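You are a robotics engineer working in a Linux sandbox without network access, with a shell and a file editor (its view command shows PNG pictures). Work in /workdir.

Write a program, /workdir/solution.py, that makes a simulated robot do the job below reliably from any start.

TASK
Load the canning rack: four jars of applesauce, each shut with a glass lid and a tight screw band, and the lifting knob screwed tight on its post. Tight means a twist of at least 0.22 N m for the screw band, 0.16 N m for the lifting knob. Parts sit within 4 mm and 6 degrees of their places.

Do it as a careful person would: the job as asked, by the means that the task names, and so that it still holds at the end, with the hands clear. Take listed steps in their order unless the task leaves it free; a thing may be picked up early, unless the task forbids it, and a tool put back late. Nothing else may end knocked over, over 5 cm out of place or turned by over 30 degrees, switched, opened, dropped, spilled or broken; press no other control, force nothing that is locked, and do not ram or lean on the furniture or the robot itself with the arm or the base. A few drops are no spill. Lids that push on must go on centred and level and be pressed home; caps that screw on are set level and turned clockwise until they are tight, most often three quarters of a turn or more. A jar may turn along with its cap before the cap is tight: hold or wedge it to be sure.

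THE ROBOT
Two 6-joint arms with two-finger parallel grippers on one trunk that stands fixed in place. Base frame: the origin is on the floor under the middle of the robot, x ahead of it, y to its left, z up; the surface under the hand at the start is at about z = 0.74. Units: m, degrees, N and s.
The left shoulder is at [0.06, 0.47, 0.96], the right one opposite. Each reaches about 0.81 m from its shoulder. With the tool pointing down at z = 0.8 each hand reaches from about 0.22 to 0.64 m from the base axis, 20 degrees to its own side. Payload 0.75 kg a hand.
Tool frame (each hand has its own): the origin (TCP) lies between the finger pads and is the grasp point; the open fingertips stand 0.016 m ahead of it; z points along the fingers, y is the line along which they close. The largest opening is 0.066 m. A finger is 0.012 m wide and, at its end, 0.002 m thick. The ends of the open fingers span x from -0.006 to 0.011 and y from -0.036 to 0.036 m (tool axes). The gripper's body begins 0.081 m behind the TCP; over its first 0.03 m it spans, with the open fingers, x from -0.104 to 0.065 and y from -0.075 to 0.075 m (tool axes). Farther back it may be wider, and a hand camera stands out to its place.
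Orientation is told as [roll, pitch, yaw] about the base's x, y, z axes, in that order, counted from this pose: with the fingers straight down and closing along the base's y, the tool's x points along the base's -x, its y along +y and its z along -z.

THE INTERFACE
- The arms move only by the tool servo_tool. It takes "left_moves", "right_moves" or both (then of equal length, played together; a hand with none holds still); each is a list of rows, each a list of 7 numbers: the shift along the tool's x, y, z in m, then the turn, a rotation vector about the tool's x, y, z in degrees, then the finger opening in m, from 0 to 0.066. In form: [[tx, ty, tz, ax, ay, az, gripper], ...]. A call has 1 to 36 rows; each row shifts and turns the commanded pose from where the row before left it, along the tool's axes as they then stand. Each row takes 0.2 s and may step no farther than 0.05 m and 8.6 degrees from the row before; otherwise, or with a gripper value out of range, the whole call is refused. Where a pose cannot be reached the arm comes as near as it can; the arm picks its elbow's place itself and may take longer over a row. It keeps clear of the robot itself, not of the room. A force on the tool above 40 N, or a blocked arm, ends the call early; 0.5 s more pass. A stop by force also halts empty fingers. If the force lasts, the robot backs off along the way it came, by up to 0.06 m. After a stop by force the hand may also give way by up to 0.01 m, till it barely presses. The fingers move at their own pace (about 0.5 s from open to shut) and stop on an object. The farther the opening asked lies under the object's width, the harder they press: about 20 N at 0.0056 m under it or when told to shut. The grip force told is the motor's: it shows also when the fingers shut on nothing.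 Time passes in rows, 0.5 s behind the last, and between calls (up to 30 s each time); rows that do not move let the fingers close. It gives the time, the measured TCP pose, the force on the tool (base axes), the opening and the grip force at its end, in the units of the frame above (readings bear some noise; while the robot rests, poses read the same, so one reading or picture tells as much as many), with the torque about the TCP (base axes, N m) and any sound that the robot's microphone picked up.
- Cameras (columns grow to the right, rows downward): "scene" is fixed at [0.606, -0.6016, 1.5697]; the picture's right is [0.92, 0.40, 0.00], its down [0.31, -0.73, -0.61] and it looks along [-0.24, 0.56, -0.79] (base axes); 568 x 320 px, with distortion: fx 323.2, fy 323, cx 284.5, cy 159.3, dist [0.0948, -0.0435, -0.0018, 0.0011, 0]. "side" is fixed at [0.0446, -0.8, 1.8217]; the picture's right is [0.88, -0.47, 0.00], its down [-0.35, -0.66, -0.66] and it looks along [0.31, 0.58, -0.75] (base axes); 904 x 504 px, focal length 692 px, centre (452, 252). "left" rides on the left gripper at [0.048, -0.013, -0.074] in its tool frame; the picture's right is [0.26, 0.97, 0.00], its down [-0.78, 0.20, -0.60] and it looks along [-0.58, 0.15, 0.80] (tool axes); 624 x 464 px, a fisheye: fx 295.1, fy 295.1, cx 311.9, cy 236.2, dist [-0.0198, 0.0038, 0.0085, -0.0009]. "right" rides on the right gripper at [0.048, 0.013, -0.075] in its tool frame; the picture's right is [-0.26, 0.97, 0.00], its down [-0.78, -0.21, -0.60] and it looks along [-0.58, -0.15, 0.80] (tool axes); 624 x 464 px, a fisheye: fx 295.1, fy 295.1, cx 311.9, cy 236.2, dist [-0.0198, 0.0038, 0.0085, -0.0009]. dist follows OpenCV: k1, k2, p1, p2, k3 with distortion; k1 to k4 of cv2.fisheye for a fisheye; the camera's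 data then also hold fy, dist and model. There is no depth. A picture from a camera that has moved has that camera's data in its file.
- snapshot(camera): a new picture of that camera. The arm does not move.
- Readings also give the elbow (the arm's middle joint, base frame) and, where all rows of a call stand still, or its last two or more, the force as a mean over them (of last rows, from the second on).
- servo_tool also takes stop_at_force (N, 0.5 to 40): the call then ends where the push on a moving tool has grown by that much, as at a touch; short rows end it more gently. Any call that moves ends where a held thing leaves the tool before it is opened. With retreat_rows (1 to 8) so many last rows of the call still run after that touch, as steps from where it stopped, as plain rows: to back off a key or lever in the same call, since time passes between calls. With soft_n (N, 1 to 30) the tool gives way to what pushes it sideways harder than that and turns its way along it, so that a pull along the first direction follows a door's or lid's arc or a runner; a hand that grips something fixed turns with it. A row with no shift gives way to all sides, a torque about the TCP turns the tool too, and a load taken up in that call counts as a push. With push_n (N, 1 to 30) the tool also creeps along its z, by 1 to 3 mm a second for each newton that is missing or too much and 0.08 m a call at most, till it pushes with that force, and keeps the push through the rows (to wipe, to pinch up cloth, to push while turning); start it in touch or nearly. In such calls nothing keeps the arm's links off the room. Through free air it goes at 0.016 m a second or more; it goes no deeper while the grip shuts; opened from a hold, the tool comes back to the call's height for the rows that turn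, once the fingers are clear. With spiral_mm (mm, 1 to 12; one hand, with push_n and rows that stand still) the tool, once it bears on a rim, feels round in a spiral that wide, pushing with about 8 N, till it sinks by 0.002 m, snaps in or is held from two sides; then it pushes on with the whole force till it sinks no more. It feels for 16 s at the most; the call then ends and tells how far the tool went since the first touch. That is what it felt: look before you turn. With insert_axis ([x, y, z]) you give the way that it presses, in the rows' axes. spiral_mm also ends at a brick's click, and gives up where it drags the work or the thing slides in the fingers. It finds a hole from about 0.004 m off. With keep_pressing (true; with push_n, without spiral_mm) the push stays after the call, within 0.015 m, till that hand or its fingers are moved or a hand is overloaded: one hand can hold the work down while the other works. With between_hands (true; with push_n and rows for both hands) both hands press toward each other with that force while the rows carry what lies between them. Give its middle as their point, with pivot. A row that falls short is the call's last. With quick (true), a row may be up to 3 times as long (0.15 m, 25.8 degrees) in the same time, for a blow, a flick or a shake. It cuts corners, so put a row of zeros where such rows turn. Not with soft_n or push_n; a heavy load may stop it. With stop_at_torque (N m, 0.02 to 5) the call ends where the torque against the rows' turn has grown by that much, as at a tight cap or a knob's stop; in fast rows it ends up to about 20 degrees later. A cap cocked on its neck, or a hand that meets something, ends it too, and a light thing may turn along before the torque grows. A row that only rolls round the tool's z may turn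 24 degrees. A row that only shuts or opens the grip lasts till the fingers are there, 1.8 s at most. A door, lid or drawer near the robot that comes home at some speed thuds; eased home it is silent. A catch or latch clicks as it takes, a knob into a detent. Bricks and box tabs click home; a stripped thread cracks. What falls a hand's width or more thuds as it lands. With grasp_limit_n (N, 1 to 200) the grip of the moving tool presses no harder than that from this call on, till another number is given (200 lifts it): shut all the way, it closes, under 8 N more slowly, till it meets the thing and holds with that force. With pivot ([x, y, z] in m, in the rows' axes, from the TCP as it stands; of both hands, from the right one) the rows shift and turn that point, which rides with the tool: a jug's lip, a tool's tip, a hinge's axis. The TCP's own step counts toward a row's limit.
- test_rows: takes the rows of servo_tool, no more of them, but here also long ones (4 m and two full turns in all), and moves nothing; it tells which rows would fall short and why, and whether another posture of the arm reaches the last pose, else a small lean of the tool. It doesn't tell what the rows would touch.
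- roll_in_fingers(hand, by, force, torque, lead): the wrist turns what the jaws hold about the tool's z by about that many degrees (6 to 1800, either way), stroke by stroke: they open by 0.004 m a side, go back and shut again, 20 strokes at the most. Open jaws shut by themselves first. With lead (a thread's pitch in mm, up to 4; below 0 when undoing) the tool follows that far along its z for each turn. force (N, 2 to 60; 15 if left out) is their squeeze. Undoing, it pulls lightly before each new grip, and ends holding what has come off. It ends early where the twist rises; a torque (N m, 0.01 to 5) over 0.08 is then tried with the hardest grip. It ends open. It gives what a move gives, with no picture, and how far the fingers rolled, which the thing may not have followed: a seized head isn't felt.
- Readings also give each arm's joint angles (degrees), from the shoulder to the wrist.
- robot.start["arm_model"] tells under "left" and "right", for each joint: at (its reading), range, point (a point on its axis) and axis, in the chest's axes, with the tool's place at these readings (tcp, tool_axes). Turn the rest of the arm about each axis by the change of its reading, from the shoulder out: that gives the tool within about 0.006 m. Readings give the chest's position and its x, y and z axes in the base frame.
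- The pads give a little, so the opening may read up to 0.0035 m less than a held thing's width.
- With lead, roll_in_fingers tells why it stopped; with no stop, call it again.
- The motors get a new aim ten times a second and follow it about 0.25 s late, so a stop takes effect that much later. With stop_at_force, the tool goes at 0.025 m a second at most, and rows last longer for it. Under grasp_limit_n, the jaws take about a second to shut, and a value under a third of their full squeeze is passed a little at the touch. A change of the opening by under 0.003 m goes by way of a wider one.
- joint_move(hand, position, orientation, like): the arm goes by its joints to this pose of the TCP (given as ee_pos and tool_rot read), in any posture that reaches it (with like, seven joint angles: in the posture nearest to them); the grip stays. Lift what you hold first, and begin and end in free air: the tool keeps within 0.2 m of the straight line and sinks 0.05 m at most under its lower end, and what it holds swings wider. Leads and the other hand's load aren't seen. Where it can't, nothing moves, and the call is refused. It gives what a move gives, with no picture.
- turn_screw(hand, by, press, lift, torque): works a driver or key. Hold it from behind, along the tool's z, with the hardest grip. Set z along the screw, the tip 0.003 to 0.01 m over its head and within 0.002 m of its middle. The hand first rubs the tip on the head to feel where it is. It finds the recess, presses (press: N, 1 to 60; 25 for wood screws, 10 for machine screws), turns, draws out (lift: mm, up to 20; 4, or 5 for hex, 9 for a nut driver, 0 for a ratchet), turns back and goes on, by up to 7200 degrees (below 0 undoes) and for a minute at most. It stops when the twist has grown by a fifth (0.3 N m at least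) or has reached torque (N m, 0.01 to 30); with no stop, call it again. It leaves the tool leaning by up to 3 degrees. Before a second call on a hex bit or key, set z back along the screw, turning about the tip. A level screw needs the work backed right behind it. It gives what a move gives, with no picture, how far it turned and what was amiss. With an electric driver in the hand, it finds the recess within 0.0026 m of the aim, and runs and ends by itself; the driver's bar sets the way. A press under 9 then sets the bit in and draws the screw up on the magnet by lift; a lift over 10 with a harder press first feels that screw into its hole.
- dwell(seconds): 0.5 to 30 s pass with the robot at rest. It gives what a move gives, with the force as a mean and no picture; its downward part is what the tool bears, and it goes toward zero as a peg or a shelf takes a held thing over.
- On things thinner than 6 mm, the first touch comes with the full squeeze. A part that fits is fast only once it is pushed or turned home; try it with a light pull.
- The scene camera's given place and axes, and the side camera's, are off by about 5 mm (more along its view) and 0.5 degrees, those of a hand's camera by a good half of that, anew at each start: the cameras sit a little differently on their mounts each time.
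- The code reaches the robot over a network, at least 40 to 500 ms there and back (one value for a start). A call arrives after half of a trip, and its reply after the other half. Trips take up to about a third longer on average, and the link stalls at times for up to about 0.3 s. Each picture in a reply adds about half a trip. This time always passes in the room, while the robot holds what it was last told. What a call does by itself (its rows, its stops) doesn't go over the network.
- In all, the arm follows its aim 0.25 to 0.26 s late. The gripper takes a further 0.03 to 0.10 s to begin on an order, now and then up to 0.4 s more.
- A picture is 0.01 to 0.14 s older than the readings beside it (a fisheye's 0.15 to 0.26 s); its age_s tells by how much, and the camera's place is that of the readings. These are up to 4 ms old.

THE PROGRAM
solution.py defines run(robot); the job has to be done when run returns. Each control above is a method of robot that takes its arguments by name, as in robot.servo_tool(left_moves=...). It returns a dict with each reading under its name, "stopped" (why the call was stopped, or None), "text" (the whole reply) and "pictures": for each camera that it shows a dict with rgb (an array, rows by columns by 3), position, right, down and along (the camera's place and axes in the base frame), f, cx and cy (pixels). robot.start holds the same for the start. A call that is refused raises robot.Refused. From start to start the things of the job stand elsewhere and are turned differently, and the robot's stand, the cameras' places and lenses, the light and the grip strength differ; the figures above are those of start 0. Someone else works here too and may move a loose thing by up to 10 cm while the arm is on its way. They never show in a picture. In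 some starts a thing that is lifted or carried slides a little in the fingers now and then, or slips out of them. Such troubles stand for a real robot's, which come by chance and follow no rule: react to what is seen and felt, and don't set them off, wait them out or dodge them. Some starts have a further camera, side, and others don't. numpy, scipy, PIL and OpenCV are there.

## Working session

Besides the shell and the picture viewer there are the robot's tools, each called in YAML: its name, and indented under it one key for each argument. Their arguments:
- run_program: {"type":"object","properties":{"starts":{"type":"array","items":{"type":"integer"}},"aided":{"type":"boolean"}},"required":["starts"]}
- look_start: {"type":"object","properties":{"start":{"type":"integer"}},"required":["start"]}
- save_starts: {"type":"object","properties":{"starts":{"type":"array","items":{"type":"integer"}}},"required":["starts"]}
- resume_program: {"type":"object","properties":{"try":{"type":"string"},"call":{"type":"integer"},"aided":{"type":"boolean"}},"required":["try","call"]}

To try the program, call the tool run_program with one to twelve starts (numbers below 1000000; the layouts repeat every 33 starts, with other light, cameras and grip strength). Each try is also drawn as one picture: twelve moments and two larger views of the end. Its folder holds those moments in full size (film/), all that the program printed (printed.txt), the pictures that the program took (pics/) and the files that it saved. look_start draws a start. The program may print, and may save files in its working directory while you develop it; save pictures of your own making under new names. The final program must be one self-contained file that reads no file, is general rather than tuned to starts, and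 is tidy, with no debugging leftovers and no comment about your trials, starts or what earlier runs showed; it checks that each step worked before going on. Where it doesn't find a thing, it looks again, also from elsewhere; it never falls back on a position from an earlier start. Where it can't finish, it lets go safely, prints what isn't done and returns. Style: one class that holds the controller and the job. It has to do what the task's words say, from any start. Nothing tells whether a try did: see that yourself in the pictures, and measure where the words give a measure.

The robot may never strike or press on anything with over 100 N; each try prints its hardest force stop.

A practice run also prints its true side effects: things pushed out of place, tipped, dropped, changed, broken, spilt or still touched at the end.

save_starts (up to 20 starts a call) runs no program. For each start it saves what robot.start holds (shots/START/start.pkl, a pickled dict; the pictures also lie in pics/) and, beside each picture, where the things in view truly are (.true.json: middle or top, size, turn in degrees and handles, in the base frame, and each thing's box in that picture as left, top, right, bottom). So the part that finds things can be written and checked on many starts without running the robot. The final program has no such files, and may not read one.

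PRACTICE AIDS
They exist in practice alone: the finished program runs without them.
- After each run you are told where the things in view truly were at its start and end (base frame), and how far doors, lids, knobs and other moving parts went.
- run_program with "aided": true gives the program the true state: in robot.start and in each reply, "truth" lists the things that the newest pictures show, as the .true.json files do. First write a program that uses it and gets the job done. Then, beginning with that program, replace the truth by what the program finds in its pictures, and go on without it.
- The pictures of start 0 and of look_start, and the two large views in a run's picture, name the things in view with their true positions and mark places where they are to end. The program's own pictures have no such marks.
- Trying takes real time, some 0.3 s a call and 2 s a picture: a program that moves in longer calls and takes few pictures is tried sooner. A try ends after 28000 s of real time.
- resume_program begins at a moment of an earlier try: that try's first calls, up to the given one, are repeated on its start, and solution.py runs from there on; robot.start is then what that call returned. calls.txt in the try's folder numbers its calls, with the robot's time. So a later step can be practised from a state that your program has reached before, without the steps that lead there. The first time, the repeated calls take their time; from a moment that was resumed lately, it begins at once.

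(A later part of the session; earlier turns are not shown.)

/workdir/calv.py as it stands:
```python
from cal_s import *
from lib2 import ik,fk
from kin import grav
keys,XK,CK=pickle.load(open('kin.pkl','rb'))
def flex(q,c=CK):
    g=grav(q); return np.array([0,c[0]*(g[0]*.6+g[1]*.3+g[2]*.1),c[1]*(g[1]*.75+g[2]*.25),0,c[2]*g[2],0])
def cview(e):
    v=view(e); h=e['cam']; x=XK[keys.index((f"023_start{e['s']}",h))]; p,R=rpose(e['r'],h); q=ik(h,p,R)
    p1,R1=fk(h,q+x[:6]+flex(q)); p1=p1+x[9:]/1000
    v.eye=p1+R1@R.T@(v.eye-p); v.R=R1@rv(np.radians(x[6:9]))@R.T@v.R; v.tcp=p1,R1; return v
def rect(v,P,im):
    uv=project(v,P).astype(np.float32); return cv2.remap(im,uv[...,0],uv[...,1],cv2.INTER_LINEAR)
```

```bash
cd /workdir; cat src/b_vision.py
```

```text
def ring(radius, z, at=(0, 0), lobes=0.0, count=64):
    angle = np.arange(count) * 2 * np.pi / count
    radius = radius + lobes * np.cos(8 * angle)
    return np.stack([at[0] + radius * np.cos(angle), at[1] + radius * np.sin(angle), np.full(count, z)], -1)


def hull(shade, sign, *rings):
    """The outline round some rings, inside which a shade of the picture is higher (1) or lower (-1)."""
    return Record(points=np.vstack(rings), shade=shade, sign=sign, closed=True)


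def finger_outlines(opening):
    corners = np.array([[13.86, 10.8, -10], [9.58, -1.01, 13.16], [0.18, -1.28, 12.57], [-12.8, 2.21, -25]]) / 1000
    return [Record(points=(corners + Y * opening / 2) * [1, side, 1], shade="dark", sign=-side, closed=False)
            for side in (1, -1)]


# How a round feature looks from above: rings (shade, from, to, weight) that find it in a picture, and
# circles (shade, radius, least, most) whose shades confirm it.
SAUCE = Record(rings=[("orange", 0, 0.017, 0.5), ("sauce", 0, 0.017, 0.5), ("sauce", 0.022, 0.028, -0.7)],
               circles=[("orange", 0.005, 0.8, 1), ("orange", 0.015, 0.8, 1), ("sauce", 0.015, 0.55, 1)])
GASKET = Record(rings=[("red", 0.0195, 0.0235, 1.5), ("red", 0, 0.016, -1.5), ("orange", 0, 0.022, -1)],
                circles=[("red", 0.008, -0.7, 0.15), ("red", 0.0165, -0.7, 0.2), ("orange", 0.0212, 0, 0.3),
                         ("dark", 0.01, 0, 0.6)])
BRASS = Record(rings=[("orange", 0.021, 0.026, 1), ("orange", 0, 0.012, -0.6), ("orange", 0.032, 0.037, -0.4)],
               circles=[("orange", 0.0235, 0.7, 1)])
BLACK = Record(rings=[("dark", 0, 0.014, 1), ("dark", 0.022, 0.028, -1)],
               circles=[("dark", 0.005, 0.4, 1), ("dark", 0.012, 0.4, 1), ("orange", 0.019, 0, 0.3)])

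# The parts, with heights counted from each one's foot. A jar is "lidded" once it bears a lid and "banded"
# once it bears a band too. mark: the height of its round feature; shape: its outlines; hold: where the pads
# take it; depth: how far below that the fingertips may go; width, force: the grip.
PARTS = {
    "jar": Record(radius=0.028, height=0.068, mark=0.058, hold=0.040, depth=0.012, width=0.055, force=200,
                  look=SAUCE, shape=[hull("sauce", 1, ring(0.01976, 0.058))]),
    "lidded": Record(radius=0.028, height=0.0755, mark=0.0692, hold=0.040, depth=0.012, width=0.055, force=200,
                     look=GASKET, shape=[hull("red", -1, ring(0.01887, 0.0692))]),
    "banded": Record(radius=0.0285, height=0.0795, mark=0.0795, hold=0.070, depth=0.011, width=0.055, force=200,
                     look=BRASS, shape=[hull("orange", -1, ring(0.0198, 0.079))]),
    "lid": Record(radius=0.024, height=0.013, mark=0.0067, hold=0.010, depth=0.007, width=0.047, force=20,
                  look=GASKET, shape=[hull("red", -1, ring(0.01887, 0.0067))]),
    "band": Record(radius=0.0285, height=0.021, mark=0.021, hold=0.012, depth=0.008, width=0.055, force=200,
                   look=BRASS, shape=[hull("orange", 1, ring(0.02774, -0.0005), ring(0.02774, 0.0176),
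                                           ring(0.0267, 0.021))]),
    "knob": Record(radius=0.018, height=0.0346, mark=0.03, hold=0.028, depth=0.012, width=0.0345, force=200,
                   look=BLACK, shape=[hull("dark", 1, *(ring(0.01646, z, lobes=0.00128) for z in (0.023, 0.0346)))]),
}
JARS = ("jar", "lidded", "banded")

RACK_RADIUS, PLATE, WELL_RIM, POST_TOP = 0.104, 0.005, 0.023, 0.117
WELLS = about(Z, np.arange(4) * 90) @ [0.0467, 0.0467, 0]
HOLES = np.vstack([WELLS, *(about(Z, np.arange(4) * 90) @ [r, 0, 0] for r in (0.040, 0.075))])
RACK_SHAPE = [hull("grey", 1, ring(0.1035, 0, count=128), ring(0.1035, PLATE, count=128)),
              *(hull("grey", -1, ring(0.005, PLATE / 2, at, count=16)) for at in HOLES)]

# The map of the table top.
CELL = 0.0025
CELLS = np.stack(np.meshgrid(np.arange(0.15, 0.9, CELL), np.arange(-0.6, 0.6, CELL), [TABLE], indexing="ij"), -1)[:, :, 0]


def colours(rgb):
    """Red and blue against green, and green itself, all as logarithms."""
    log = np.log(cv2.GaussianBlur(np.asarray(rgb, np.float32), (0, 0), 0.8) + 6)
    return log[..., 0] - log[..., 1], log[..., 2] - log[..., 1], log[..., 1]


def table_colour(rgbs):
    """The commonest greenish colour in these pictures."""
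    red, blue, light = (np.ravel(layer) for layer in zip(*map(colours, rgbs)))
    green = (light > np.log(55)) & (light < np.log(245)) & (red + blue < -0.1) & (red < 0.15)
    counts, reds, blues = np.histogram2d(red[green], blue[green], bins=80, range=((-0.55, 0.25), (-0.55, 0.25)))
    i, j = np.unravel_index(cv2.GaussianBlur(counts, (0, 0), 2).argmax(), counts.shape)
    green &= np.hypot(red - reds[i] - 0.005, blue - blues[j] - 0.005) < 0.05
    return [np.median(layer[green]) for layer in (red, blue, light)]


def shades(rgb, table):
    """Maps of how each pixel differs from the table top."""
    red, blue, light = (layer - level for layer, level in zip(colours(rgb), table))
    bare = (np.hypot(red, blue) < 0.075) & (light > -1.0)
    if bare.sum() > 5000:
        light = light - np.median(light[bare])
    return dict(orange=np.clip((red - blue - 0.15) / 0.55, 0, 1), red=np.clip(red / 0.25, -1, 1),
                sauce=np.clip(0.25 - (red + blue) / 0.35, 0, 1), grey=np.clip((red + blue) / 0.25, 0, 1),
                dark=np.clip((-light - 0.35) / 0.75, 0, 1), bare=bare.astype(np.float32),
                pale=(bare | ((light > -0.15) & (abs(red - blue) < 0.3))).astype(np.float32))


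def project(view, points):
    """Pixels of points in a fisheye picture."""
    ray = (points - view.eye) @ view.axes
    aside = length(ray[..., :2]) + 1e-12
    angle = np.arctan2(aside, ray[..., 2])
    scale = angle * np.polyval([*view.dist[::-1], 1], angle**2) / aside
    return ray[..., :2] * scale[..., None] * view.focal + view.centre


def sample(image, pixels):
    return map_coordinates(image, [pixels[..., 1], pixels[..., 0]], order=1)


def from_above(view, height, *images):
    """Images of a view, redrawn on the table's map as if all they show lay at this height."""
    coarse = project(view, CELLS[1::3, 1::3] + Z * height).astype(np.float32)
    pixels = cv2.resize(coarse, (0, 0), fx=3, fy=3)
    return [cv2.remap(image, pixels, None, cv2.INTER_LINEAR) for image in images]


def ring_mean(image, inner, outer):
    size = int(outer / CELL)
    radius = np.hypot(*np.mgrid[-size:size + 1, -size:size + 1]) * CELL
    kernel = ((radius >= inner) & (radius <= outer)).astype(np.float32)
    return cv2.filter2D(image, -1, kernel / kernel.sum(), borderType=cv2.BORDER_CONSTANT)


def on_map(image, points):
    return sample(image.astype(np.float32), (points - CELLS[0, 0])[..., 1::-1] / CELL)


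def find_edges(view, outline, at, axes, reach):
    """Points along an outline, with the normal, the offset and the strength of the nearest edge."""
    points = outline.points @ axes.T + at
    pixels = project(view, points)
    if outline.closed:
        order = cv2.convexHull(pixels.astype(np.float32), returnPoints=False)[:, 0]
        order = np.append(order, order[0])
        points, pixels = points[order], pixels[order]
    run = np.append(0, np.cumsum(length(np.diff(pixels, axis=0))))
    count = int(np.clip(run[-1] / 4, 10, 90))
    where = np.interp((np.arange(count) + 0.5) / count * run[-1], run, np.arange(len(run)))
    chord = np.diff(points, axis=0)[where.astype(int)]
    points = points[where.astype(int)] + chord * (where % 1)[:, None]
    pixels = project(view, points)
    normal = unit(project(view, points + 1e-4 * unit(chord)) - pixels)[:, ::-1] * [1, -1]

    steps = np.arange(-reach - 1, reach + 1.1, 0.5)
    lines = pixels[:, None] + steps[:, None] * normal[:, None]
    profile = outline.sign * sample(view.shades[outline.shade], lines)
    drop = (profile[:, :-4] - profile[:, 4:]) * (sample(view.clear, lines[:, 2:-2]) > 0.99)
    steps = steps[2:-2]
    best = np.argmax(drop * np.exp(-0.5 * (steps / reach) ** 2), 1)
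    top = drop[np.arange(count), best]
    peak = np.clip(drop - top[:, None] / 2, 0, None) * (abs(steps - steps[best, None]) <= 2.5) + 1e-9
    seen = sample(view.clear, pixels) > 0.99
    slope = np.stack([((project(view, points + 1e-5 * axis) - pixels) * normal).sum(1) for axis in (X, Y, Z)], 1)
    return points, slope * 1e5, peak @ steps / peak.sum(1), np.clip((top - 0.06) / 0.14, 0, 1) * seen, seen


def trace(views, shape, at, axes, shift, tilt, spin=1e-3, pivot=0.0, reaches=(8, 5, 3, 3)):
    """Fit a shape's pose to the edges in some views, from a guess that is off by about so much (m, degrees).

    It turns about the point at the height pivot. The score is the share of the outline in view that fits.
    """
    spread = np.append(np.broadcast_to(shift, 3), np.radians([tilt, tilt, spin]))
    change, middle, posed, foot = np.zeros(6), at + pivot * axes[:, 2], axes, at
    for reach in reaches:
        edges = [find_edges(view, outline, foot, posed, reach) for view in views for outline in shape]
        points, slope, offset, strength, seen = map(np.concatenate, zip(*edges))
        slope = np.hstack([slope, np.cross(points - middle - change[:3], slope)])
        step = np.zeros(6)
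        for tolerance in (1, 0.5, 0.3, 0.25):
            weight = strength / (1 + ((offset - slope @ step) / (tolerance * reach)) ** 2) ** 2 * 4 / reach**2
            step = np.linalg.solve(slope.T @ (slope * weight[:, None]) + np.diag(spread**-2),
                                   slope.T @ (weight * offset) - change / spread**2)
        change = change + step
        posed = turn(np.degrees(change[3:])) @ axes
        foot = middle + change[:3] - pivot * posed[:, 2]
    fitting = strength * (abs(offset - slope @ step) < 1.4)
    return Record(at=foot, axes=posed, score=fitting.sum() / max(seen.sum(), 1), seen=seen.mean())


def trace_part(view, kind, at, axes, shift, tilt):
    part = PARTS[kind]
    spins, spin = ((0, 15, 30), 12) if kind == "knob" else ((0,), 1e-3)
    fits = [trace([view], part.shape, at, axes @ about(Z, angle), shift, tilt, spin, part.mark) for angle in spins]
    return max(fits, key=lambda fit: fit.score)


def shade_round(view, shade, points):
    """The shade at those of these points that nothing in the hand hides."""
    pixels = project(view, points)
    return sample(view.shades[shade], pixels[sample(view.clear, pixels) > 0.99])


def looks_like(view, part, fit):
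    for shade, radius, least, most in part.look.circles:
        values = shade_round(view, shade, ring(radius, part.mark) @ fit.axes.T + fit.at)
        if ((values >= least) & (values <= most)).sum() <= 0.75 * len(values):
            return False
    return True


def detect(view, slack):
    """The parts that stand on the table, on the lid board or in the rack; slack allows for a poor calibration."""
    found = []
    for kind, part in PARTS.items():
        names = {name for name, *_ in part.look.rings}
        clear, *layers = from_above(view, part.mark + 0.003, view.clear, *(view.shades[name] for name in names))
        layers = dict(zip(names, layers))
        match = sum(weight * ring_mean(layers[name], inner, outer) for name, inner, outer, weight in part.look.rings)
        match *= (unit(view.eye - CELLS - Z * part.mark)[..., 2] > 0.5) & (ring_mean(clear, 0, 0.022) > 0.7)
        peaks = (match == cv2.dilate(match, np.ones((15, 15)))) & (match > 0.35)
        for cell, strength in zip(CELLS[peaks], match[peaks]):
            tilt = 15 if kind == "lid" else 1 + 100 * slack
            fit = trace_part(view, kind, cell + Z * 0.003, np.eye(3), 0.02, tilt)
            room = 0.004 + 0.03 * length(fit.at - view.eye) + slack
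            raised = kind in ("lid", "banded")
            around = shade_round(view, "bare", ring(0.052, TABLE, fit.at))
            if (fit.score > 0.72 and fit.seen > 0.7 and -room < fit.at[2] - TABLE < room + 0.009 * raised
                    and (kind == "banded" or around.sum() > 0.2 * len(around)) and looks_like(view, part, fit)):
                level = np.clip(fit.at[2], TABLE, TABLE + 0.009 * raised)
                ray = fit.at + Z * part.mark - view.eye
                at = fit.at + ray * (level - fit.at[2]) / ray[2]
                fit = trace_part(view, kind, at, fit.axes, (0.005, 0.005, 0.0005 + slack + 0.001 * raised), tilt)
                found.append(Record(kind=kind, at=fit.at, axes=fit.axes, range=length(ray),score=fit.score,match=strength))
    return found


def find_rack(views):
    """The rack's pose: the round patch that hides the table, turned so that its holes fit."""
    layers = np.array([from_above(view, PLATE / 2, view.clear, view.shades["bare"] * view.clear) for view in views])
    looks, bare = layers.sum(0)
    bare = (bare + 0.0005) / (looks + 0.001)
    match = ring_mean(bare, 0.108, 0.122) - 1.5 * ring_mean(bare, 0.05, 0.1)
    middle = CELLS.reshape(-1, 3)[match.argmax()]
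    shifts = np.stack(np.meshgrid(*[np.arange(-4, 5) * CELL] * 2, [0]), -1).reshape(-1, 3)
    yaws = np.arange(-45, 45, 2)
    holes = HOLES @ about(Z, yaws).swapaxes(1, 2) + middle + shifts[:, None, None]
    match = on_map(ring_mean(bare, 0, 0.004) - ring_mean(bare, 0.007, 0.011), holes).sum(2)
    shift, yaw = np.unravel_index(match.argmax(), match.shape)
    return trace(views, RACK_SHAPE, middle + shifts[shift], about(Z, yaws[yaw]), (0.005, 0.005, 0.001), 0.1, 4,
                 reaches=(6, 4, 3, 3))


def calibrate(sightings):
    """Both arms' errors from sightings (hand, joint angles, eye and feature in the tool frame, part's number)."""
    hands, qs, eyes, features, numbers, places, firm = map(np.array, zip(*sightings))
    first = np.unique(numbers, return_index=True)[1]
    numbers = np.searchsorted(numbers[first], numbers)
    size = len(ERROR_MEAN)

    def split(values):
        errors = {hand: ERROR_MEAN + ERROR_MODES @ values[i * size:(i + 1) * size] for i, hand in enumerate(SIDE)}
        return errors, values[2 * size:].reshape(-1, 3)

    def residuals(values):
        errors, shifts = split(values)
        result = [values[:2 * size], shifts[:, 2] / np.where(firm[first], 0.4, 5)]
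        for hand, error in errors.items():
            own = hands == hand
            position, axes = true_pose(hand, qs[own], error)
            expected = (places[first] + shifts / 1000)[numbers[own]] - position
            miss = np.einsum("ni,nij->nj", expected, axes @ turn([*error[9:], 0])) - features[own]
            ray = features[own] - eyes[own]
            along = unit(ray) * (miss * unit(ray)).sum(1)[:, None]
            miss = (miss - 0.85 * along) / (0.0002 + 0.002 * length(ray))[:, None]
            result.append(miss / (1 + (length(miss)[:, None] / outlier) ** 2) ** 0.35)
        return np.concatenate([np.ravel(part) for part in result])

    values = np.zeros(2 * size + 3 * len(first))
    for outlier in (20, 2):
        values = least_squares(residuals, values, max_nfev=15).x
    return split(values)[0]
```

```bash
cd /workdir; cat lib2.py; cat tv.py; cat t2.py; cat t3.py; cat t4.py
```

```text
import numpy as np, pickle, time, os, sys, warnings
from scipy.spatial.transform import Rotation as Rot
warnings.simplefilter('ignore')
np.set_printoptions(suppress=True,linewidth=200,precision=4)
R0=np.diag([-1.,1,-1]); L1,L2,L3=0.3059,0.300,0.1997
Z=np.array([0,0,1.])
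J='preserving jar'; Ld='glass lid'; B='screw band'; K='lifting knob'; RK='canning rack'
def rv(v): return Rot.from_rotvec(v).as_matrix()
def logm(R): return Rot.from_matrix(R).as_rotvec()
def wrap(a): return (np.asarray(a)+180)%360-180
def shoulder(h): return np.array([0.06,0.47 if h=='left' else -0.47,0.9602])
def ik(h,p,R):
    w=p-R[:,2]*L3-shoulder(h)
    b=np.arctan2(w[1],w[0]); r=np.hypot(w[0],w[1]); d=np.hypot(r,w[2])
    e=np.pi-np.arccos(np.clip((L1*L1+L2*L2-d*d)/(2*L1*L2),-1,1))
    a=np.arctan2(w[2],r)+np.arccos(np.clip((L1*L1+d*d-L2*L2)/(2*L1*d),-1,1))
    M=(rv([0,0,b])@rv([0,e-a,0])).T@R[:,[2,1,0]]*[1,1,-1]
    u,v,t=Rot.from_matrix(M).as_euler('XYX',degrees=True)
    if abs(u)>90: u,v,t=wrap(u+180),-v,wrap(t+180)
    return np.array([*np.degrees([b,np.pi/2-a,e]),u,v,t])
def fk(h,q):
    b,a,e=np.radians(q[:3]); Rf=rv([0,0,b])@rv([0,e+a-np.pi/2,0])
    w=shoulder(h)+rv([0,0,b])@np.array([np.sin(a),0,np.cos(a)])*L1+Rf[:,0]*L2
    R=((Rf@Rot.from_euler('XYX',q[3:],degrees=True).as_matrix())*[1,1,-1])[:,[2,1,0]]
    return w+R[:,2]*L3,R
def lag(q):
    b,a,e,_,w,_=np.radians(q); F=0.55*L1*np.sin(a)+0.3*L2*np.sin(a+e)+0.1*L3*np.sin(a+e+w)
    lo=np.array([-.18,2*F,-.1,-.17,-.28,-.18]); hi=np.array([.18,.8+9*F,.95,.17,.28,.18])
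    return (lo+hi)/2,(hi-lo)/2
def down(yaw=0,tilt=0,az=None):
    az=yaw if az is None else az
    return rv([0,0,np.radians(az)])@rv([0,-np.radians(tilt),0])@rv([0,0,np.radians(yaw-az)])@R0
def azim(h,p):
    d=np.array(p)[:2]-shoulder(h)[:2]; return np.degrees(np.arctan2(d[1],d[0]))
def euler(R): return [float(v) for v in Rot.from_matrix(R@R0).as_euler('xyz',degrees=True)]
def reach(h,p,emin=24,zs=(0,)):
    for t in range(0,80,2):
        R=down(azim(h,p),t)
        if all(ik(h,np.array(p)+Z*z,R)[2]>emin for z in zs): return R
class X:
    def __init__(s,robot):
        s.robot=robot; s.r=robot.start; s.log=[]; s.T=robot.start.get('truth')
        s.cmd={};s.bias={};s.play={};s.grip={}
        for h in('left','right'):
            s.sync(h); s.grip[h]=0.066 if s.r[h+'_finger_force']<2 else 0.0
    def sync(s,h,exact=False):
        q=s.q(h); s.cmd[h]=s.pose(h) if exact else fk(h,q-lag(q)[0]); s.bias[h]=np.zeros(6); s.play[h]=np.zeros(6)
    def pose(s,h): return np.array(s.r[h+'_ee_pos']), Rot.from_euler('xyz',s.r[h+'_tool_rot'],degrees=True).as_matrix()@R0
    def q(s,h): return ik(h,*s.pose(h))
    def call(s,name,**k):
        r=getattr(s.robot,name)(**k); s.r=r
        if r.get('truth'): s.T=r['truth']
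        s.log.append(dict(kind=name,args=k,r=r))
        if r['stopped']:
            print('  STOP',r['stopped'][:150])
            for h in('left','right'):
                if h+'_moves' in k or k.get('hand')==h: s.sync(h)
        for l in r['text'].split('\n'):
            if 'out of reach' in l: print('   !!',l[:160])
        return r
    def snap(s,c,tag=''):
        r=s.robot.snapshot(camera=c); s.log.append(dict(kind='snap',cam=c,tag=tag,pic=r['pictures'][c],r=s.r,truth=r.get('truth')))
        if r.get('truth'): s.T=r['truth']
        return r['pictures'][c]
    def thing(s,name,near):
        c=[t for t in s.T if t['name']==name]
        return min(c,key=lambda t:np.linalg.norm(np.array(t['centre'])[:len(near)]-near)) if c else None
    def at(s,name,near): return np.array(s.thing(name,near)['centre'])
    def rows(s,h,p,R):
        p0,Ra=s.cmd[h]; w=logm(Ra.T@R); n=int(max(1,np.ceil(np.linalg.norm(p-p0)/.049),np.ceil(np.degrees(np.linalg.norm(w))/8.5)))
        s.cmd[h]=(p,R)
        return [[*map(float,(Ra@rv(w*i/n)).T@(p-p0)/n),*map(float,np.degrees(w/n)),float(s.grip[h])] for i in range(n)]
    def send(s,h,rows,**k):
        for i in range(0,len(rows),36):
            r=s.call('servo_tool',**{h+'_moves':rows[i:i+36]},**k)
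            if r['stopped']: break
        return r
    def aim(s,h,q,play):
        mid,half=lag(q); p,R=fk(h,q-mid+play*half)
        return p-s.bias[h][:3],rv(-s.bias[h][3:])@R
    def path(s,h,qs,learn=0,hold=2,relax=True,**k):
        qp=s.q(h); rows=[]
        for q in qs:
            s.play[h]=np.clip(s.play[h]+wrap(q-qp)/0.06,-1,1); qp=q
            rows+=s.rows(h,*s.aim(h,q,s.play[h]))
        rows+=[[0,0,0,0,0,0,s.grip[h]]]*hold
        if relax: rows+=s.rows(h,*s.aim(h,q,0))
        r=s.send(h,rows,**k)
        if learn and not r['stopped']:
            (p,R),(p1,R1)=s.pose(h),fk(h,q)
            s.bias[h]=np.clip(s.bias[h]+learn*np.r_[p-p1,logm(R@R1.T)],-np.repeat([.02,.06],3),np.repeat([.02,.06],3))
        return r
    def move(s,h,p1,R1=None,step=0.02,turn=6,learn=0,**k):
        p0,Ra=s.pose(h); p1=np.array(p1,float); R1=Ra if R1 is None else R1; w=logm(Ra.T@R1)
        n=int(max(1,np.ceil(np.linalg.norm(p1-p0)/step),np.ceil(np.degrees(np.linalg.norm(w))/turn)))
        u=[(i+1)/n for i in range(n)]
        if n>1 or np.linalg.norm(p1-p0)>0.004: u=u[:-1]+[1-.4/n,1-.12/n,1]
        return s.path(h,[ik(h,p0+(p1-p0)*t,Ra@rv(w*t)) for t in u],learn=learn,**k)
    def settle(s,h,p,R,tol=0.0007,n=4,back=Z*0.012,gain=(.9,.7,.6,.5,.5,.5,.5,.5),prof=(0,0,.3,.6,.85,1),dm=(.5,.8,.8,1,1,1)):
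        p=np.array(p,float); q1=ik(h,p,R); d=wrap(ik(h,p+back,R)-q1)
        d=np.where(abs(d)>.05,np.sign(d),1)*np.maximum(abs(d),dm); es=[]
        for i in range(n):
            s.path(h,[q1+d*(1-u) for u in prof],learn=gain[i]); e=s.pose(h)[0]-p; es.append(np.round(e*1000,1))
            if np.hypot(*e[:2])<tol and abs(e[2])<.002: break
        return es
    def jm(s,h,p,R):
        q=ik(h,np.array(p,float),R); s.bias[h]=np.zeros(6); s.play[h]=np.zeros(6); pc,Rc=s.aim(h,q,0)
        r=s.call('joint_move',hand=h,position=[float(v) for v in pc],orientation=euler(Rc)); s.cmd[h]=(pc,Rc); return r
    def jaw(s,h,w,**k):
        s.grip[h]=w; return s.call('servo_tool',**{h+'_moves':[[0,0,0,0,0,0,w]]*2},**k)
    def show(s,h,tag,*things):
        r=s.r; print(tag,r[h+'_ee_pos'],r[h+'_tool_rot'],'F',r[h+'_contact_force'],'T',r[h+'_wrist_torque'][2],'w',r[h+'_grip_width'],r[h+'_finger_force'],*[(t['centre'],t['yaw'],t['tilt']) if t else None for t in (s.thing(n,s.pose(h)[0]) for n in things)])
    def extra(s):
        print('   |',' ; '.join(l for l in s.r['text'].split('\n') if not l.startswith(('left_','right_','chest','time')) and 'joints allow' not in l))
    def park(s,h): s.move(h,[0.27,0.42*(1 if h=='left' else -1),1.0],down(),step=.045,turn=8)
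    def pick(s,h,name,near,z,R,hover=0.05,force=20):
        p=np.array([*near[:2],z]); s.grip[h]=.066
        s.move(h,p+Z*.13,R,step=.04,turn=8); s.move(h,p+Z*hover,R); s.snap(h,'hover '+name); c=s.at(name,near); p[:2]=c[:2]
        s.settle(h,p+Z*.025,R,tol=.001,n=2); s.snap(h,'pre '+name); s.move(h,p,R); s.jaw(h,0,grasp_limit_n=force); s.show(h,'grip'); s.move(h,p+Z*.13,R); s.snap(h,'held '+name); s.show(h,'held',name)
    def held(s,h,name):
        s.snap(h,'held'); return s.at(name,s.pose(h)[0])-s.pose(h)[0]
    def over(s,h,name,tgt,R,n=2):
        for i in range(n):
            off=s.held(h,name); es=s.settle(h,np.array(tgt)-off,R,tol=.0007,n=3)
        s.snap(h,'over '+name); s.show(h,'over',name)
    def save(s): pickle.dump(s.log,open('log.pkl','wb'))
def run(robot):
    x=X(robot)
    try: main(x)
    finally: x.save()
import pickle,sys,time
exec(open('src/a_geom.py').read()+open('src/b_vision.py').read())
import calv
from zoom import pics,grid
from geo import rpose
np.set_printoptions(precision=2,suppress=True,linewidth=200)
NM={'jar':'preserving jar','lid':'glass lid','band':'screw band','knob':'lifting knob'}
def mk(e,col,err=None):
    h=e['cam']; p,R=rpose(e['r'],h); pic=e['pic']; cv=calv.view(e)
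    v=Record(hand=h,q=inverse(h,p,R),lens=R.T@(cv.eye-p),mount=R.T@cv.R,focal=cv.f,centre=cv.c,dist=cv.dist,clear=cv.free,shades=shades(pic['rgb'],col),rgb=pic['rgb']); return v
def aim(v,err):
    p,R=true_pose(v.hand,v.q,err); R=R@turn([*err[9:],0]); v.eye=p+R@v.lens; v.axes=R@v.mount; v.tool=p,R
def err0(s,h):
    x=calv.XK[calv.keys.index((f'023_start{s}',h))]; return np.r_[x[:6],x[9:],0,0]
def allviews(s,tags=None):
    E=[dict(e,s=s) for e in pics(f'023_start{s}') if e['cam']!='scene' and e['tag'] not in('shut','half')]
    col={h:table_colour([e['pic']['rgb'] for e in E if e['cam']==h and e['tag']=='survey']) for h in SIDE}
    for e in E:
        if tags is None or e['tag'] in tags:
            v=mk(e,col[e['cam']]); cv=calv.cview(e); v.eye=cv.eye; v.axes=cv.R; yield e,v
def match(e,d):
    c=[t for t in e['truth'] if t['name']==NM.get(d.kind)]; ctr=d.at+d.axes[:,2]*PARTS[d.kind].height/2
    t=min(c,key=lambda t:length(t['centre']-ctr)) if c else None
    return (t,ctr-t['centre']) if t is not None and length(t['centre']-ctr)<.02 else (None,None)
def crop(v,d,txt=''):
    u,w=project(v,d.at+Z*PARTS[d.kind].mark).astype(int); im=cv2.copyMakeBorder(cv2.cvtColor(np.asarray(v.rgb),4),200,200,200,200,0)
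    for o in PARTS[d.kind].shape:
        for p in project(v,o.points[::4]@d.axes.T+d.at): im[int(p[1]+200.5),int(p[0]+200.5)]=(0,0,255)
    im=cv2.resize(im[w+140:w+260,u+140:u+260],None,fx=1.6,fy=1.6); cv2.putText(im,txt,(2,12),0,.42,(0,255,255)); return im
from tv import *
from multiprocessing import Pool
def one(s):
    out=[]
    for e,v in allviews(s):
        for d in detect(v,0):
            t,er=match(e,d); z=PARTS[d.kind].mark; F={}
            for r in (.006,.012,.0212,.0235,.028):
                uv=project(v,ring(r,z)@d.axes.T+d.at); ok=sample(v.clear,uv)>.99
                for n in ('orange','red','sauce','dark','grey'): F[n,r]=np.percentile(sample(v.shades[n],uv[ok]),[15,50,85]) if ok.any() else np.zeros(3)
            out.append(dict(s=s,d=d,t=t,er=er,F=F,view=np.degrees(np.arccos(unit(v.eye-d.at)[2])),ray=unit(d.at-v.eye),im=crop(v,d,'%s %.2f %.2f'%(d.kind,d.score,d.match))))
    return out
if __name__=='__main__': pickle.dump(sum(Pool(2).map(one,calv.S8),[]),open('det.pkl','wb'))
from tv import *
D=pickle.load(open('det.pkl','rb'))
for k,fs in dict(jar=[('sauce',.012,0),('sauce',.028,1)],lid=[('orange',.0212,1),('red',.0212,1),('red',.012,2),('dark',.012,2)],lidded=[('orange',.0212,1),('red',.0212,1),('red',.012,2)],band=[('orange',.0235,0),('orange',.006,1)],banded=[('orange',.0235,0),('orange',.012,1),('dark',.012,1)],knob=[('dark',.012,0),('dark',.028,1),('orange',.0235,1)]).items():
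    for good in (1,0):
        G=[o for o in D if o['d'].kind==k and (o['t'] is not None)==good]
        if not G: continue
        P=lambda x:np.percentile(x,[0,5,50,95,100])
        print(k,good,len(G),'score',P([o['d'].score for o in G]),'match',P([o['d'].match for o in G]),'view',P([o['view'] for o in G])[2:].round())
        print('     ',*[f"{n}{r}:{P([o['F'][n,r][i] for o in G])}" for n,r,i in fs])
        if good:
            print('      xy',np.percentile([length(o['er'][:2])*1000 for o in G if o['d'].range<.2],[50,90,100]))
            for lo,hi in((0,.2),(.2,.3),(.3,.5)):
                H=[o for o in G if lo<o['d'].range<hi]; al=np.array([o['er']@o['ray'] for o in H])*1000; la=np.array([length(o['er']-o['ray']*(o['er']@o['ray'])) for o in H])*1000
                print('      range',hi,len(H),'along %.1f+-%.1f'%(al.mean(),al.std()),'lat',np.percentile(la,[50,90]),'tilt',np.percentile([abs(lean_of(o['d'].axes[:,2])-o['t']['tilt']) for o in H],[50,90]) if k=='lid' else '')
from tv import *
D=pickle.load(open('det.pkl','rb')); ims=[]
J=[o for o in D if o['d'].kind=='jar' and o['t'] is not None]
ims+=[o['im'] for o in sorted([o for o in J if o['d'].range<.2],key=lambda o:o['d'].score)[:9]]
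ims+=[o['im'] for o in sorted([o for o in D if o['t'] is not None],key=lambda o:-length(o['er']))[:9]]
ims+=[o['im'] for o in D if o['t'] is None][:18]
grid(ims,9)
```

```bash
cd /workdir; cat calv.py; cat cal_s.py; cat zoom.py; cat mont.py; cat common.py; cat data.py | head -60; ls runs
```

```text
from cal_s import *
from lib2 import ik,fk
from kin import grav
keys,XK,CK=pickle.load(open('kin.pkl','rb'))
def flex(q,c=CK):
    g=grav(q); return np.array([0,c[0]*(g[0]*.6+g[1]*.3+g[2]*.1),c[1]*(g[1]*.75+g[2]*.25),0,c[2]*g[2],0])
def cview(e):
    v=view(e); h=e['cam']; x=XK[keys.index((f"023_start{e['s']}",h))]; p,R=rpose(e['r'],h); q=ik(h,p,R)
    p1,R1=fk(h,q+x[:6]+flex(q)); p1=p1+x[9:]/1000
    v.eye=p1+R1@R.T@(v.eye-p); v.R=R1@rv(np.radians(x[6:9]))@R.T@v.R; v.tcp=p1,R1; return v
def rect(v,P,im):
    uv=project(v,P).astype(np.float32); return cv2.remap(im,uv[...,0],uv[...,1],cv2.INTER_LINEAR)
from data import *
from cal_f import fing
import sys
TH=np.array([13.86,10.8,9.58,-1.01,13.16,.18,-1.28,12.57,-12.8,2.21])/1000
CO={}
def camoff(s,h):
    if (s,h) not in CO:
        D=[]
        for e in load(('survey',),[s]):
            if e['cam']==h:
                v=make(e['pic']); c,R=rpose(e['r'],h); o=trace(v,fing(TH,.066),c,R,sigma=(.01,.01,.006,1e-4,1e-4,1e-4),reach=(16,10,6,4,3,3)); D.append(R.T@(o.at-c))
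        CO[s,h]=np.median(D,0)
    return CO[s,h]
def view(e):
    h=e['cam']; v=make(e['pic']); c,R=rpose(e['r'],h); v.eye=v.eye-R@camoff(e['s'],h); w=e['r'][h+'_grip_width']
    for P,*_ in fing(TH,w):
        uv=project(v,P@R.T+c); o=uv[0]+(uv[0]-uv[1])*8; i=uv[3]+(uv[3]-uv[2])*8
        poly=np.vstack([o,uv,i,[o[0],i[1]]]).round().astype(np.int32)
        cv2.fillPoly(v.free,[poly],0); cv2.polylines(v.free,[poly],True,0,9)
    return v
def band(t): return [(np.vstack([ring(t[0],t[1]),ring(t[0],t[2]),ring(t[3],.021)]),'orange',1,True)]
def lid(t): return [(ring(t[0],t[1]),'red',-1,True)]
def jar(t): return [(ring(t[0],t[1]),'sauce',1,True),(arc(t[2],t[3],70),'red',-1,False),(arc(t[4],t[5],70),'red',1,False),(np.vstack([ring(t[6],t[7]),ring(t[8],.05)]),'glass',1,True)]
def lobed(r,e,z):
    P=ring(1,z,n=64); P[:,:2]*=(r+e*np.cos(np.arange(64)*np.pi/4))[:,None]; return P
def knob(t): return [(np.vstack([lobed(t[0],t[3],t[1]),lobed(t[0],t[3],t[2])]),'dark',1,True)]
M={'screw band':(band,[.0285,.001,.019,.027]),'glass lid':(lid,[.0185,.005]),'preserving jar':(jar,[.0195,.058,.0245,.066,.022,.068,.028,.003,.028]),'lifting knob':(knob,[.017,.023,.033,.0008])}
def base(t): return np.array(t['centre'])-Z*t['size'][2]/2
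if __name__=='__main__':
  ims=[]
  for n in sys.argv[1:]:
    mk,th=M[n]; items=[]
    for e in load(('hi '+n,'lo '+n,'survey')):
        v=None
        for t in e['truth']:
            if t['name']==n and t['tilt']==0:
                v=v or view(e); c=base(t); uv=project(v,c+Z*.01)
                if np.linalg.norm(c-v.eye)<(.25 if e['tag']!='survey' else .36) and sample(v.free,uv[None]+np.array([[0,0],[25,0],[-25,0],[0,25],[0,-25]])).min()>.99: 
                    R=facing(v,c); c1=search(v,mk(th),c,R,.03)
                    if n=='lifting knob': R=max([trace(v,mk(th),c1,rv(Z*a),sigma=(.02,.02,.006,.02,.02,.2),reach=(6,4,3,3)) for a in(0,.26,.52)],key=lambda o:o.score).R
                    items.append((v,np.r_[c1[:2],c[2]],R))
    print(n,len(items))
    th,out=calib(items,mk,th,rounds=4,sig=(.01,.01,.002,.03,.03,.2 if n=='lifting knob' else 1e-4))
    D=np.array([o.at-c for o,(v,c,R) in zip(out,items) if o.score>.5])*1000; print(D.mean(0),D.std(0))
    k=np.argsort([o.score for o in out]); d=np.argsort([np.linalg.norm(c-v.eye) for v,c,R in items])
    ims+=[show(items[i][0],out[i],mk(th),85,1.7,project(items[i][0],items[i][1]+Z*.02),'%.2f'%out[i].score) for i in list(k[:3])+list(d[:3])]
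  grid(ims,6)
import pickle,cv2,numpy as np
from geo import *
def pics(run):
    D=pickle.load(open(f'runs/{run}/log.pkl','rb'))
    if isinstance(D,tuple):
        return [dict(e,truth=D[0],cam=e['h']) for e in D[-1] if e.get('pic')]
    return [e for e in D if e['kind']=='snap']
def zoom(e,c,half=80,k=3,gain=1.0):
    im=cv2.cvtColor(np.asarray(e['pic']['rgb']),cv2.COLOR_RGB2BGR)
    u,v=(proj(e['pic'],np.array(c)) if len(c)==3 else np.array(c)).astype(int)
    im=cv2.copyMakeBorder(im,300,300,300,300,0)[v+300-half:v+300+half,u+300-half:u+300+half]
    return cv2.resize(np.clip(im*gain,0,255).astype(np.uint8),None,fx=k,fy=k,interpolation=cv2.INTER_CUBIC),(u-half,v-half)
def grid(ims,cols,out='v/m.png'):
    ims=list(ims); H=max(i.shape[0] for i in ims); W=max(i.shape[1] for i in ims)
    ims=[cv2.copyMakeBorder(i,0,H-i.shape[0],0,W-i.shape[1],0) for i in ims]
    while len(ims)%cols: ims.append(ims[0]*0)
    cv2.imwrite(out,np.vstack([np.hstack(ims[i:i+cols]) for i in range(0,len(ims),cols)]))
def closest(runs,name,n=3,maxang=45):
    out=[]
    for r in runs:
        for i,e in enumerate(pics(r)):
            if e['cam'] not in('left','right'): continue
            c,R=campose(e['pic'])
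            for t in e['truth'] or []:
                if t['name']==name:
                    d=np.array(t['centre'])-c
                    if np.degrees(np.arccos(d@R[:,2]/np.linalg.norm(d)))<maxang: out.append((np.linalg.norm(d),r,i,e,t))
    out.sort(key=lambda a:a[0]); return out
import pickle,sys,cv2,numpy as np
def mont(run,sel=None,cols=3,crop=None,k=1,out='v/m.png'):
    L=[e for e in pickle.load(open(f'runs/{run}/log.pkl','rb')) if e['kind']=='snap']
    ims=[]
    for i,e in enumerate(L):
        if sel is not None and i not in sel: continue
        im=cv2.cvtColor(np.asarray(e['pic']['rgb']),cv2.COLOR_RGB2BGR)
        im=cv2.resize(im,(624,464))
        if crop: im=im[crop[1]:crop[3],crop[0]:crop[2]]
        im=cv2.resize(im,None,fx=k,fy=k,interpolation=cv2.INTER_CUBIC)
        cv2.putText(im,f"{i} {e['tag']}",(4,16),0,.5,(0,255,255),1); ims.append(im)
    while len(ims)%cols: ims.append(ims[0]*0)
    cv2.imwrite(out,np.vstack([np.hstack(ims[i:i+cols]) for i in range(0,len(ims),cols)]))
    return L
import json,glob,pickle,numpy as np,cv2
def truth(s):
    out=[]
    for f in sorted(glob.glob(f'shots/{s}/pics/*.true.json')):
        for t in json.load(open(f))['things']:
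            if not any(o['name']==t['name'] and o['centre']==t['centre'] for o in out): out.append(t)
    return out
def start(s): return pickle.load(open(f'shots/{s}/start.pkl','rb'))
import pickle,numpy as np,cv2
from zoom import pics,grid
from geo import rpose
from vis import *
S8=[204,307,410,513,616,719,822,925]
def load(tags,starts=S8):
    for s in starts:
        for i,e in enumerate(pics(f'023_start{s}')):
            if e['cam']!='scene' and e['tag'] in tags:
                e['s']=s; e['i']=i; yield e
def near(e,name):
    p=np.array(e['r'][e['cam']+'_ee_pos']); c=[t for t in e['truth'] if t['name']==name]
    return min(c,key=lambda t:np.linalg.norm(t['centre']-p)) if c else None
def show(v,o,shape,half=90,k=2,ctr=None,txt=''):
    u,w=(project(v,o.at) if ctr is None else np.array(ctr)).astype(int); im=cv2.cvtColor(v.rgb,cv2.COLOR_RGB2BGR)
    im=cv2.resize(cv2.copyMakeBorder(im,400,400,400,400,0)[w+400-half:w+400+half,u+400-half:u+400+half],None,fx=k,fy=k,interpolation=cv2.INTER_CUBIC)
    E=edges(v,shape,o.at,o.R,3); uv=project(v,E[4]); d=((E[6]-uv)*E[5]).sum(1)
    for p,wt,se,dd in zip(uv,E[7],E[8],d):
        cv2.circle(im,(int(round((p[0]-u+half+.5)*k-.5)),int(round((p[1]-w+half+.5)*k-.5))),1,(255,0,0) if not se else (0,255,0) if wt>.5 and abs(dd)<1.3 else (0,0,255),-1)
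    cv2.putText(im,txt,(3,14),0,.5,(0,255,255)); return im
def calib(items,mk,th,rounds=3,sig=(.004,.004,.003,.03,.03,1e-4),tsig=.003):
    """items: (view,c,R). joint fit of shape parameters th with per-view poses"""
    th=np.array(th,float); th0=th.copy(); sg=np.array(sig)
    for rd in range(rounds):
        H=np.diag(np.ones(len(th))/tsig**2); g=-(th-th0)/tsig**2; out=[]
        sh=mk(th); dsh=[mk(th+1e-5*e) for e in np.eye(len(th))]
        for v,c,R in items:
            o=trace(v,sh,c,R,sigma=(.01,.01,.006,*sig[3:]),reach=(6,4,3,3),full=True); out.append(o)
            if o.score<.25: continue
            m,i,j,t,Q,n,goal,wt,seen=edges(v,sh,o.at,o.R,3); uv=project(v,Q)
            G=np.stack([((project(v,Q+1e-5*e)-uv)*n).sum(1)/1e-5 for e in np.eye(3)],1); A=np.hstack([G,np.cross(Q-o.at,G)]); r=((goal-uv)*n).sum(1)
            Bm=np.zeros((len(r),len(th)))
            for k,s2 in enumerate(dsh):
                for mm in range(len(sh)):
                    q=m==mm; D=(s2[mm][0]-sh[mm][0])@o.R.T/1e-5; Bm[q,k]=((D[i[q]]*(1-t[q])+D[j[q]]*t[q])*G[q]).sum(1)
            W=wt/(1+(r/1.5)**2)**2/1.0; x=np.r_[o.at-c,Rot.from_matrix(o.R@R.T).as_rotvec()]
            Haa=np.linalg.inv(A.T@(A*W[:,None])+np.diag(sg**-2.)); Hab=A.T@(Bm*W[:,None]); ga=A.T@(W*r)-x/sg**2
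            H+=Bm.T@(Bm*W[:,None])-Hab.T@Haa@Hab; g+=Bm.T@(W*r)-Hab.T@Haa@ga
        th=th+np.linalg.solve(H,g)
        print(rd,np.round(th*1000,2),'score',np.round(np.percentile([o.score for o in out],[0,10,50]),2),'rms %.2f'%np.median([o.rms for o in out]))
    return th,out
002_start1
004_start0
005_start0
005_start1
006_start13
007_start119
007_start2
007_start40
008_start27
009_start27
010_start27
011_start27
012_start1
013_start1
014_start1
015_start1
016_start1
017_start1
018_start1
019_start1
020_start1
021_start1
022_start1
023_start204
023_start307
023_start410
023_start513
023_start616
023_start719
023_start822
023_start925
```

View /workdir/start0/pics/000_side.png

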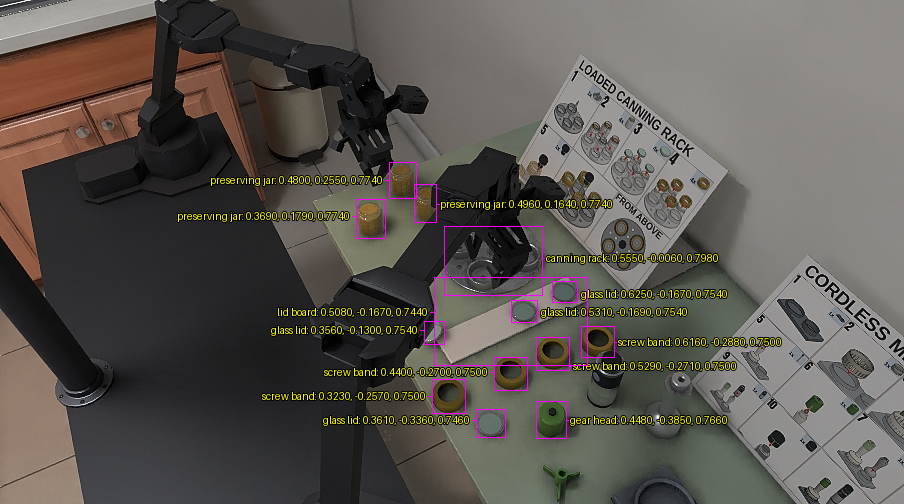

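```bash
cd /workdir; time python t2.py; python t3.py; python t4.py
```

```text
jar 1 101 score [0.49 0.55 0.75 0.96 1.  ] match [0.57 0.6  0.7  0.78 0.83] view [27. 39. 50.]
      sauce0.012:[0.57 0.63 0.81 0.88 0.9 ] sauce0.028:[0.   0.18 0.32 0.44 0.48]
      xy [0.9  1.58 3.86]
      range 0.2 21 along -0.0+-0.4 lat [0.88 1.5 ] tilt 
      range 0.3 17 along 0.1+-0.8 lat [1.08 1.86] tilt 
      range 0.5 63 along -0.2+-1.1 lat [1.12 2.14] tilt 
jar 0 4 score [0.73 0.74 0.77 0.81 0.82] match [0.68 0.68 0.7  0.71 0.72] view [41. 44. 44.]
      sauce0.012:[0.76 0.77 0.84 0.89 0.89] sauce0.028:[0.25 0.25 0.26 0.3  0.3 ]
lid 1 377 score [0.67 0.83 1.   1.   1.  ] match [0.43 0.68 1.09 1.49 1.85] view [37. 57. 60.]
      orange0.0212:[0.   0.   0.   0.   0.04] red0.0212:[0.   0.15 0.42 0.8  0.97] red0.012:[-0.43 -0.41 -0.33 -0.22 -0.16] dark0.012:[0.   0.   0.   0.   0.18]
      xy [0.63 1.52 3.98]
      range 0.2 104 along -1.2+-1.0 lat [0.44 1.03] tilt [0.96 1.74]
      range 0.3 65 along -1.8+-2.7 lat [1.2  2.24] tilt [1.23 7.11]
      range 0.5 185 along 1.5+-3.1 lat [0.83 1.8 ] tilt [1.87 4.23]
lid 0 6 score [0.66 0.66 0.7  0.82 0.84] match [0.39 0.41 0.49 0.53 0.54] view [54. 59. 60.]
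      orange0.0212:[0. 0. 0. 0. 0.] red0.0212:[-0.18 -0.15  0.01  0.2   0.21] red0.012:[-0.19 -0.17 -0.08  0.04  0.06] dark0.012:[0.   0.   0.   0.41 0.47]
lidded 0 14 score [0.4  0.41 0.6  0.86 0.86] match [0.6  0.63 0.79 0.93 0.97] view [34. 45. 45.]
      orange0.0212:[0. 0. 0. 0. 0.] red0.0212:[0.01 0.09 0.33 0.43 0.47] red0.012:[-0.38 -0.33 -0.15  0.43  0.46]
band 1 297 score [0.73 0.96 1.   1.   1.  ] match [0.37 0.52 0.92 1.   1.  ] view [38. 55. 59.]
      orange0.0235:[0.38 0.61 1.   1.   1.  ] orange0.006:[0. 0. 0. 1. 1.]
      xy [0.48 1.13 2.12]
      range 0.2 115 along -0.7+-0.4 lat [0.37 0.92] tilt 
      range 0.3 24 along -0.5+-0.6 lat [0.48 0.97] tilt 
      range 0.5 126 along -0.4+-0.7 lat [0.77 1.84] tilt 
knob 1 65 score [0.73 0.77 0.99 1.   1.  ] match [0.6  0.71 0.87 0.99 1.  ] view [23. 52. 56.]
      dark0.012:[0.46 0.58 0.83 1.   1.  ] dark0.028:[0.  0.  0.  0.  0.3] orange0.0235:[0. 0. 0. 0. 0.]
      xy [0.96 1.4  1.93]
      range 0.2 19 along -0.8+-0.2 lat [0.84 1.14] tilt 
      range 0.3 5 along -1.6+-0.8 lat [1.19 2.16] tilt 
      range 0.5 38 along -1.3+-1.1 lat [1.4  2.93] tilt 
knob 0 3 score [0.56 0.58 0.7  0.73 0.74] match [0.41 0.42 0.48 0.69 0.71] view [47. 51. 51.]
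      dark0.012:[0.43 0.44 0.51 0.95 1.  ] dark0.028:[0.   0.   0.   0.15 0.17] orange0.0235:[0. 0. 0. 0. 0.]
real	0m54.047s
user	1m39.660s
sys	0m1.109s
```

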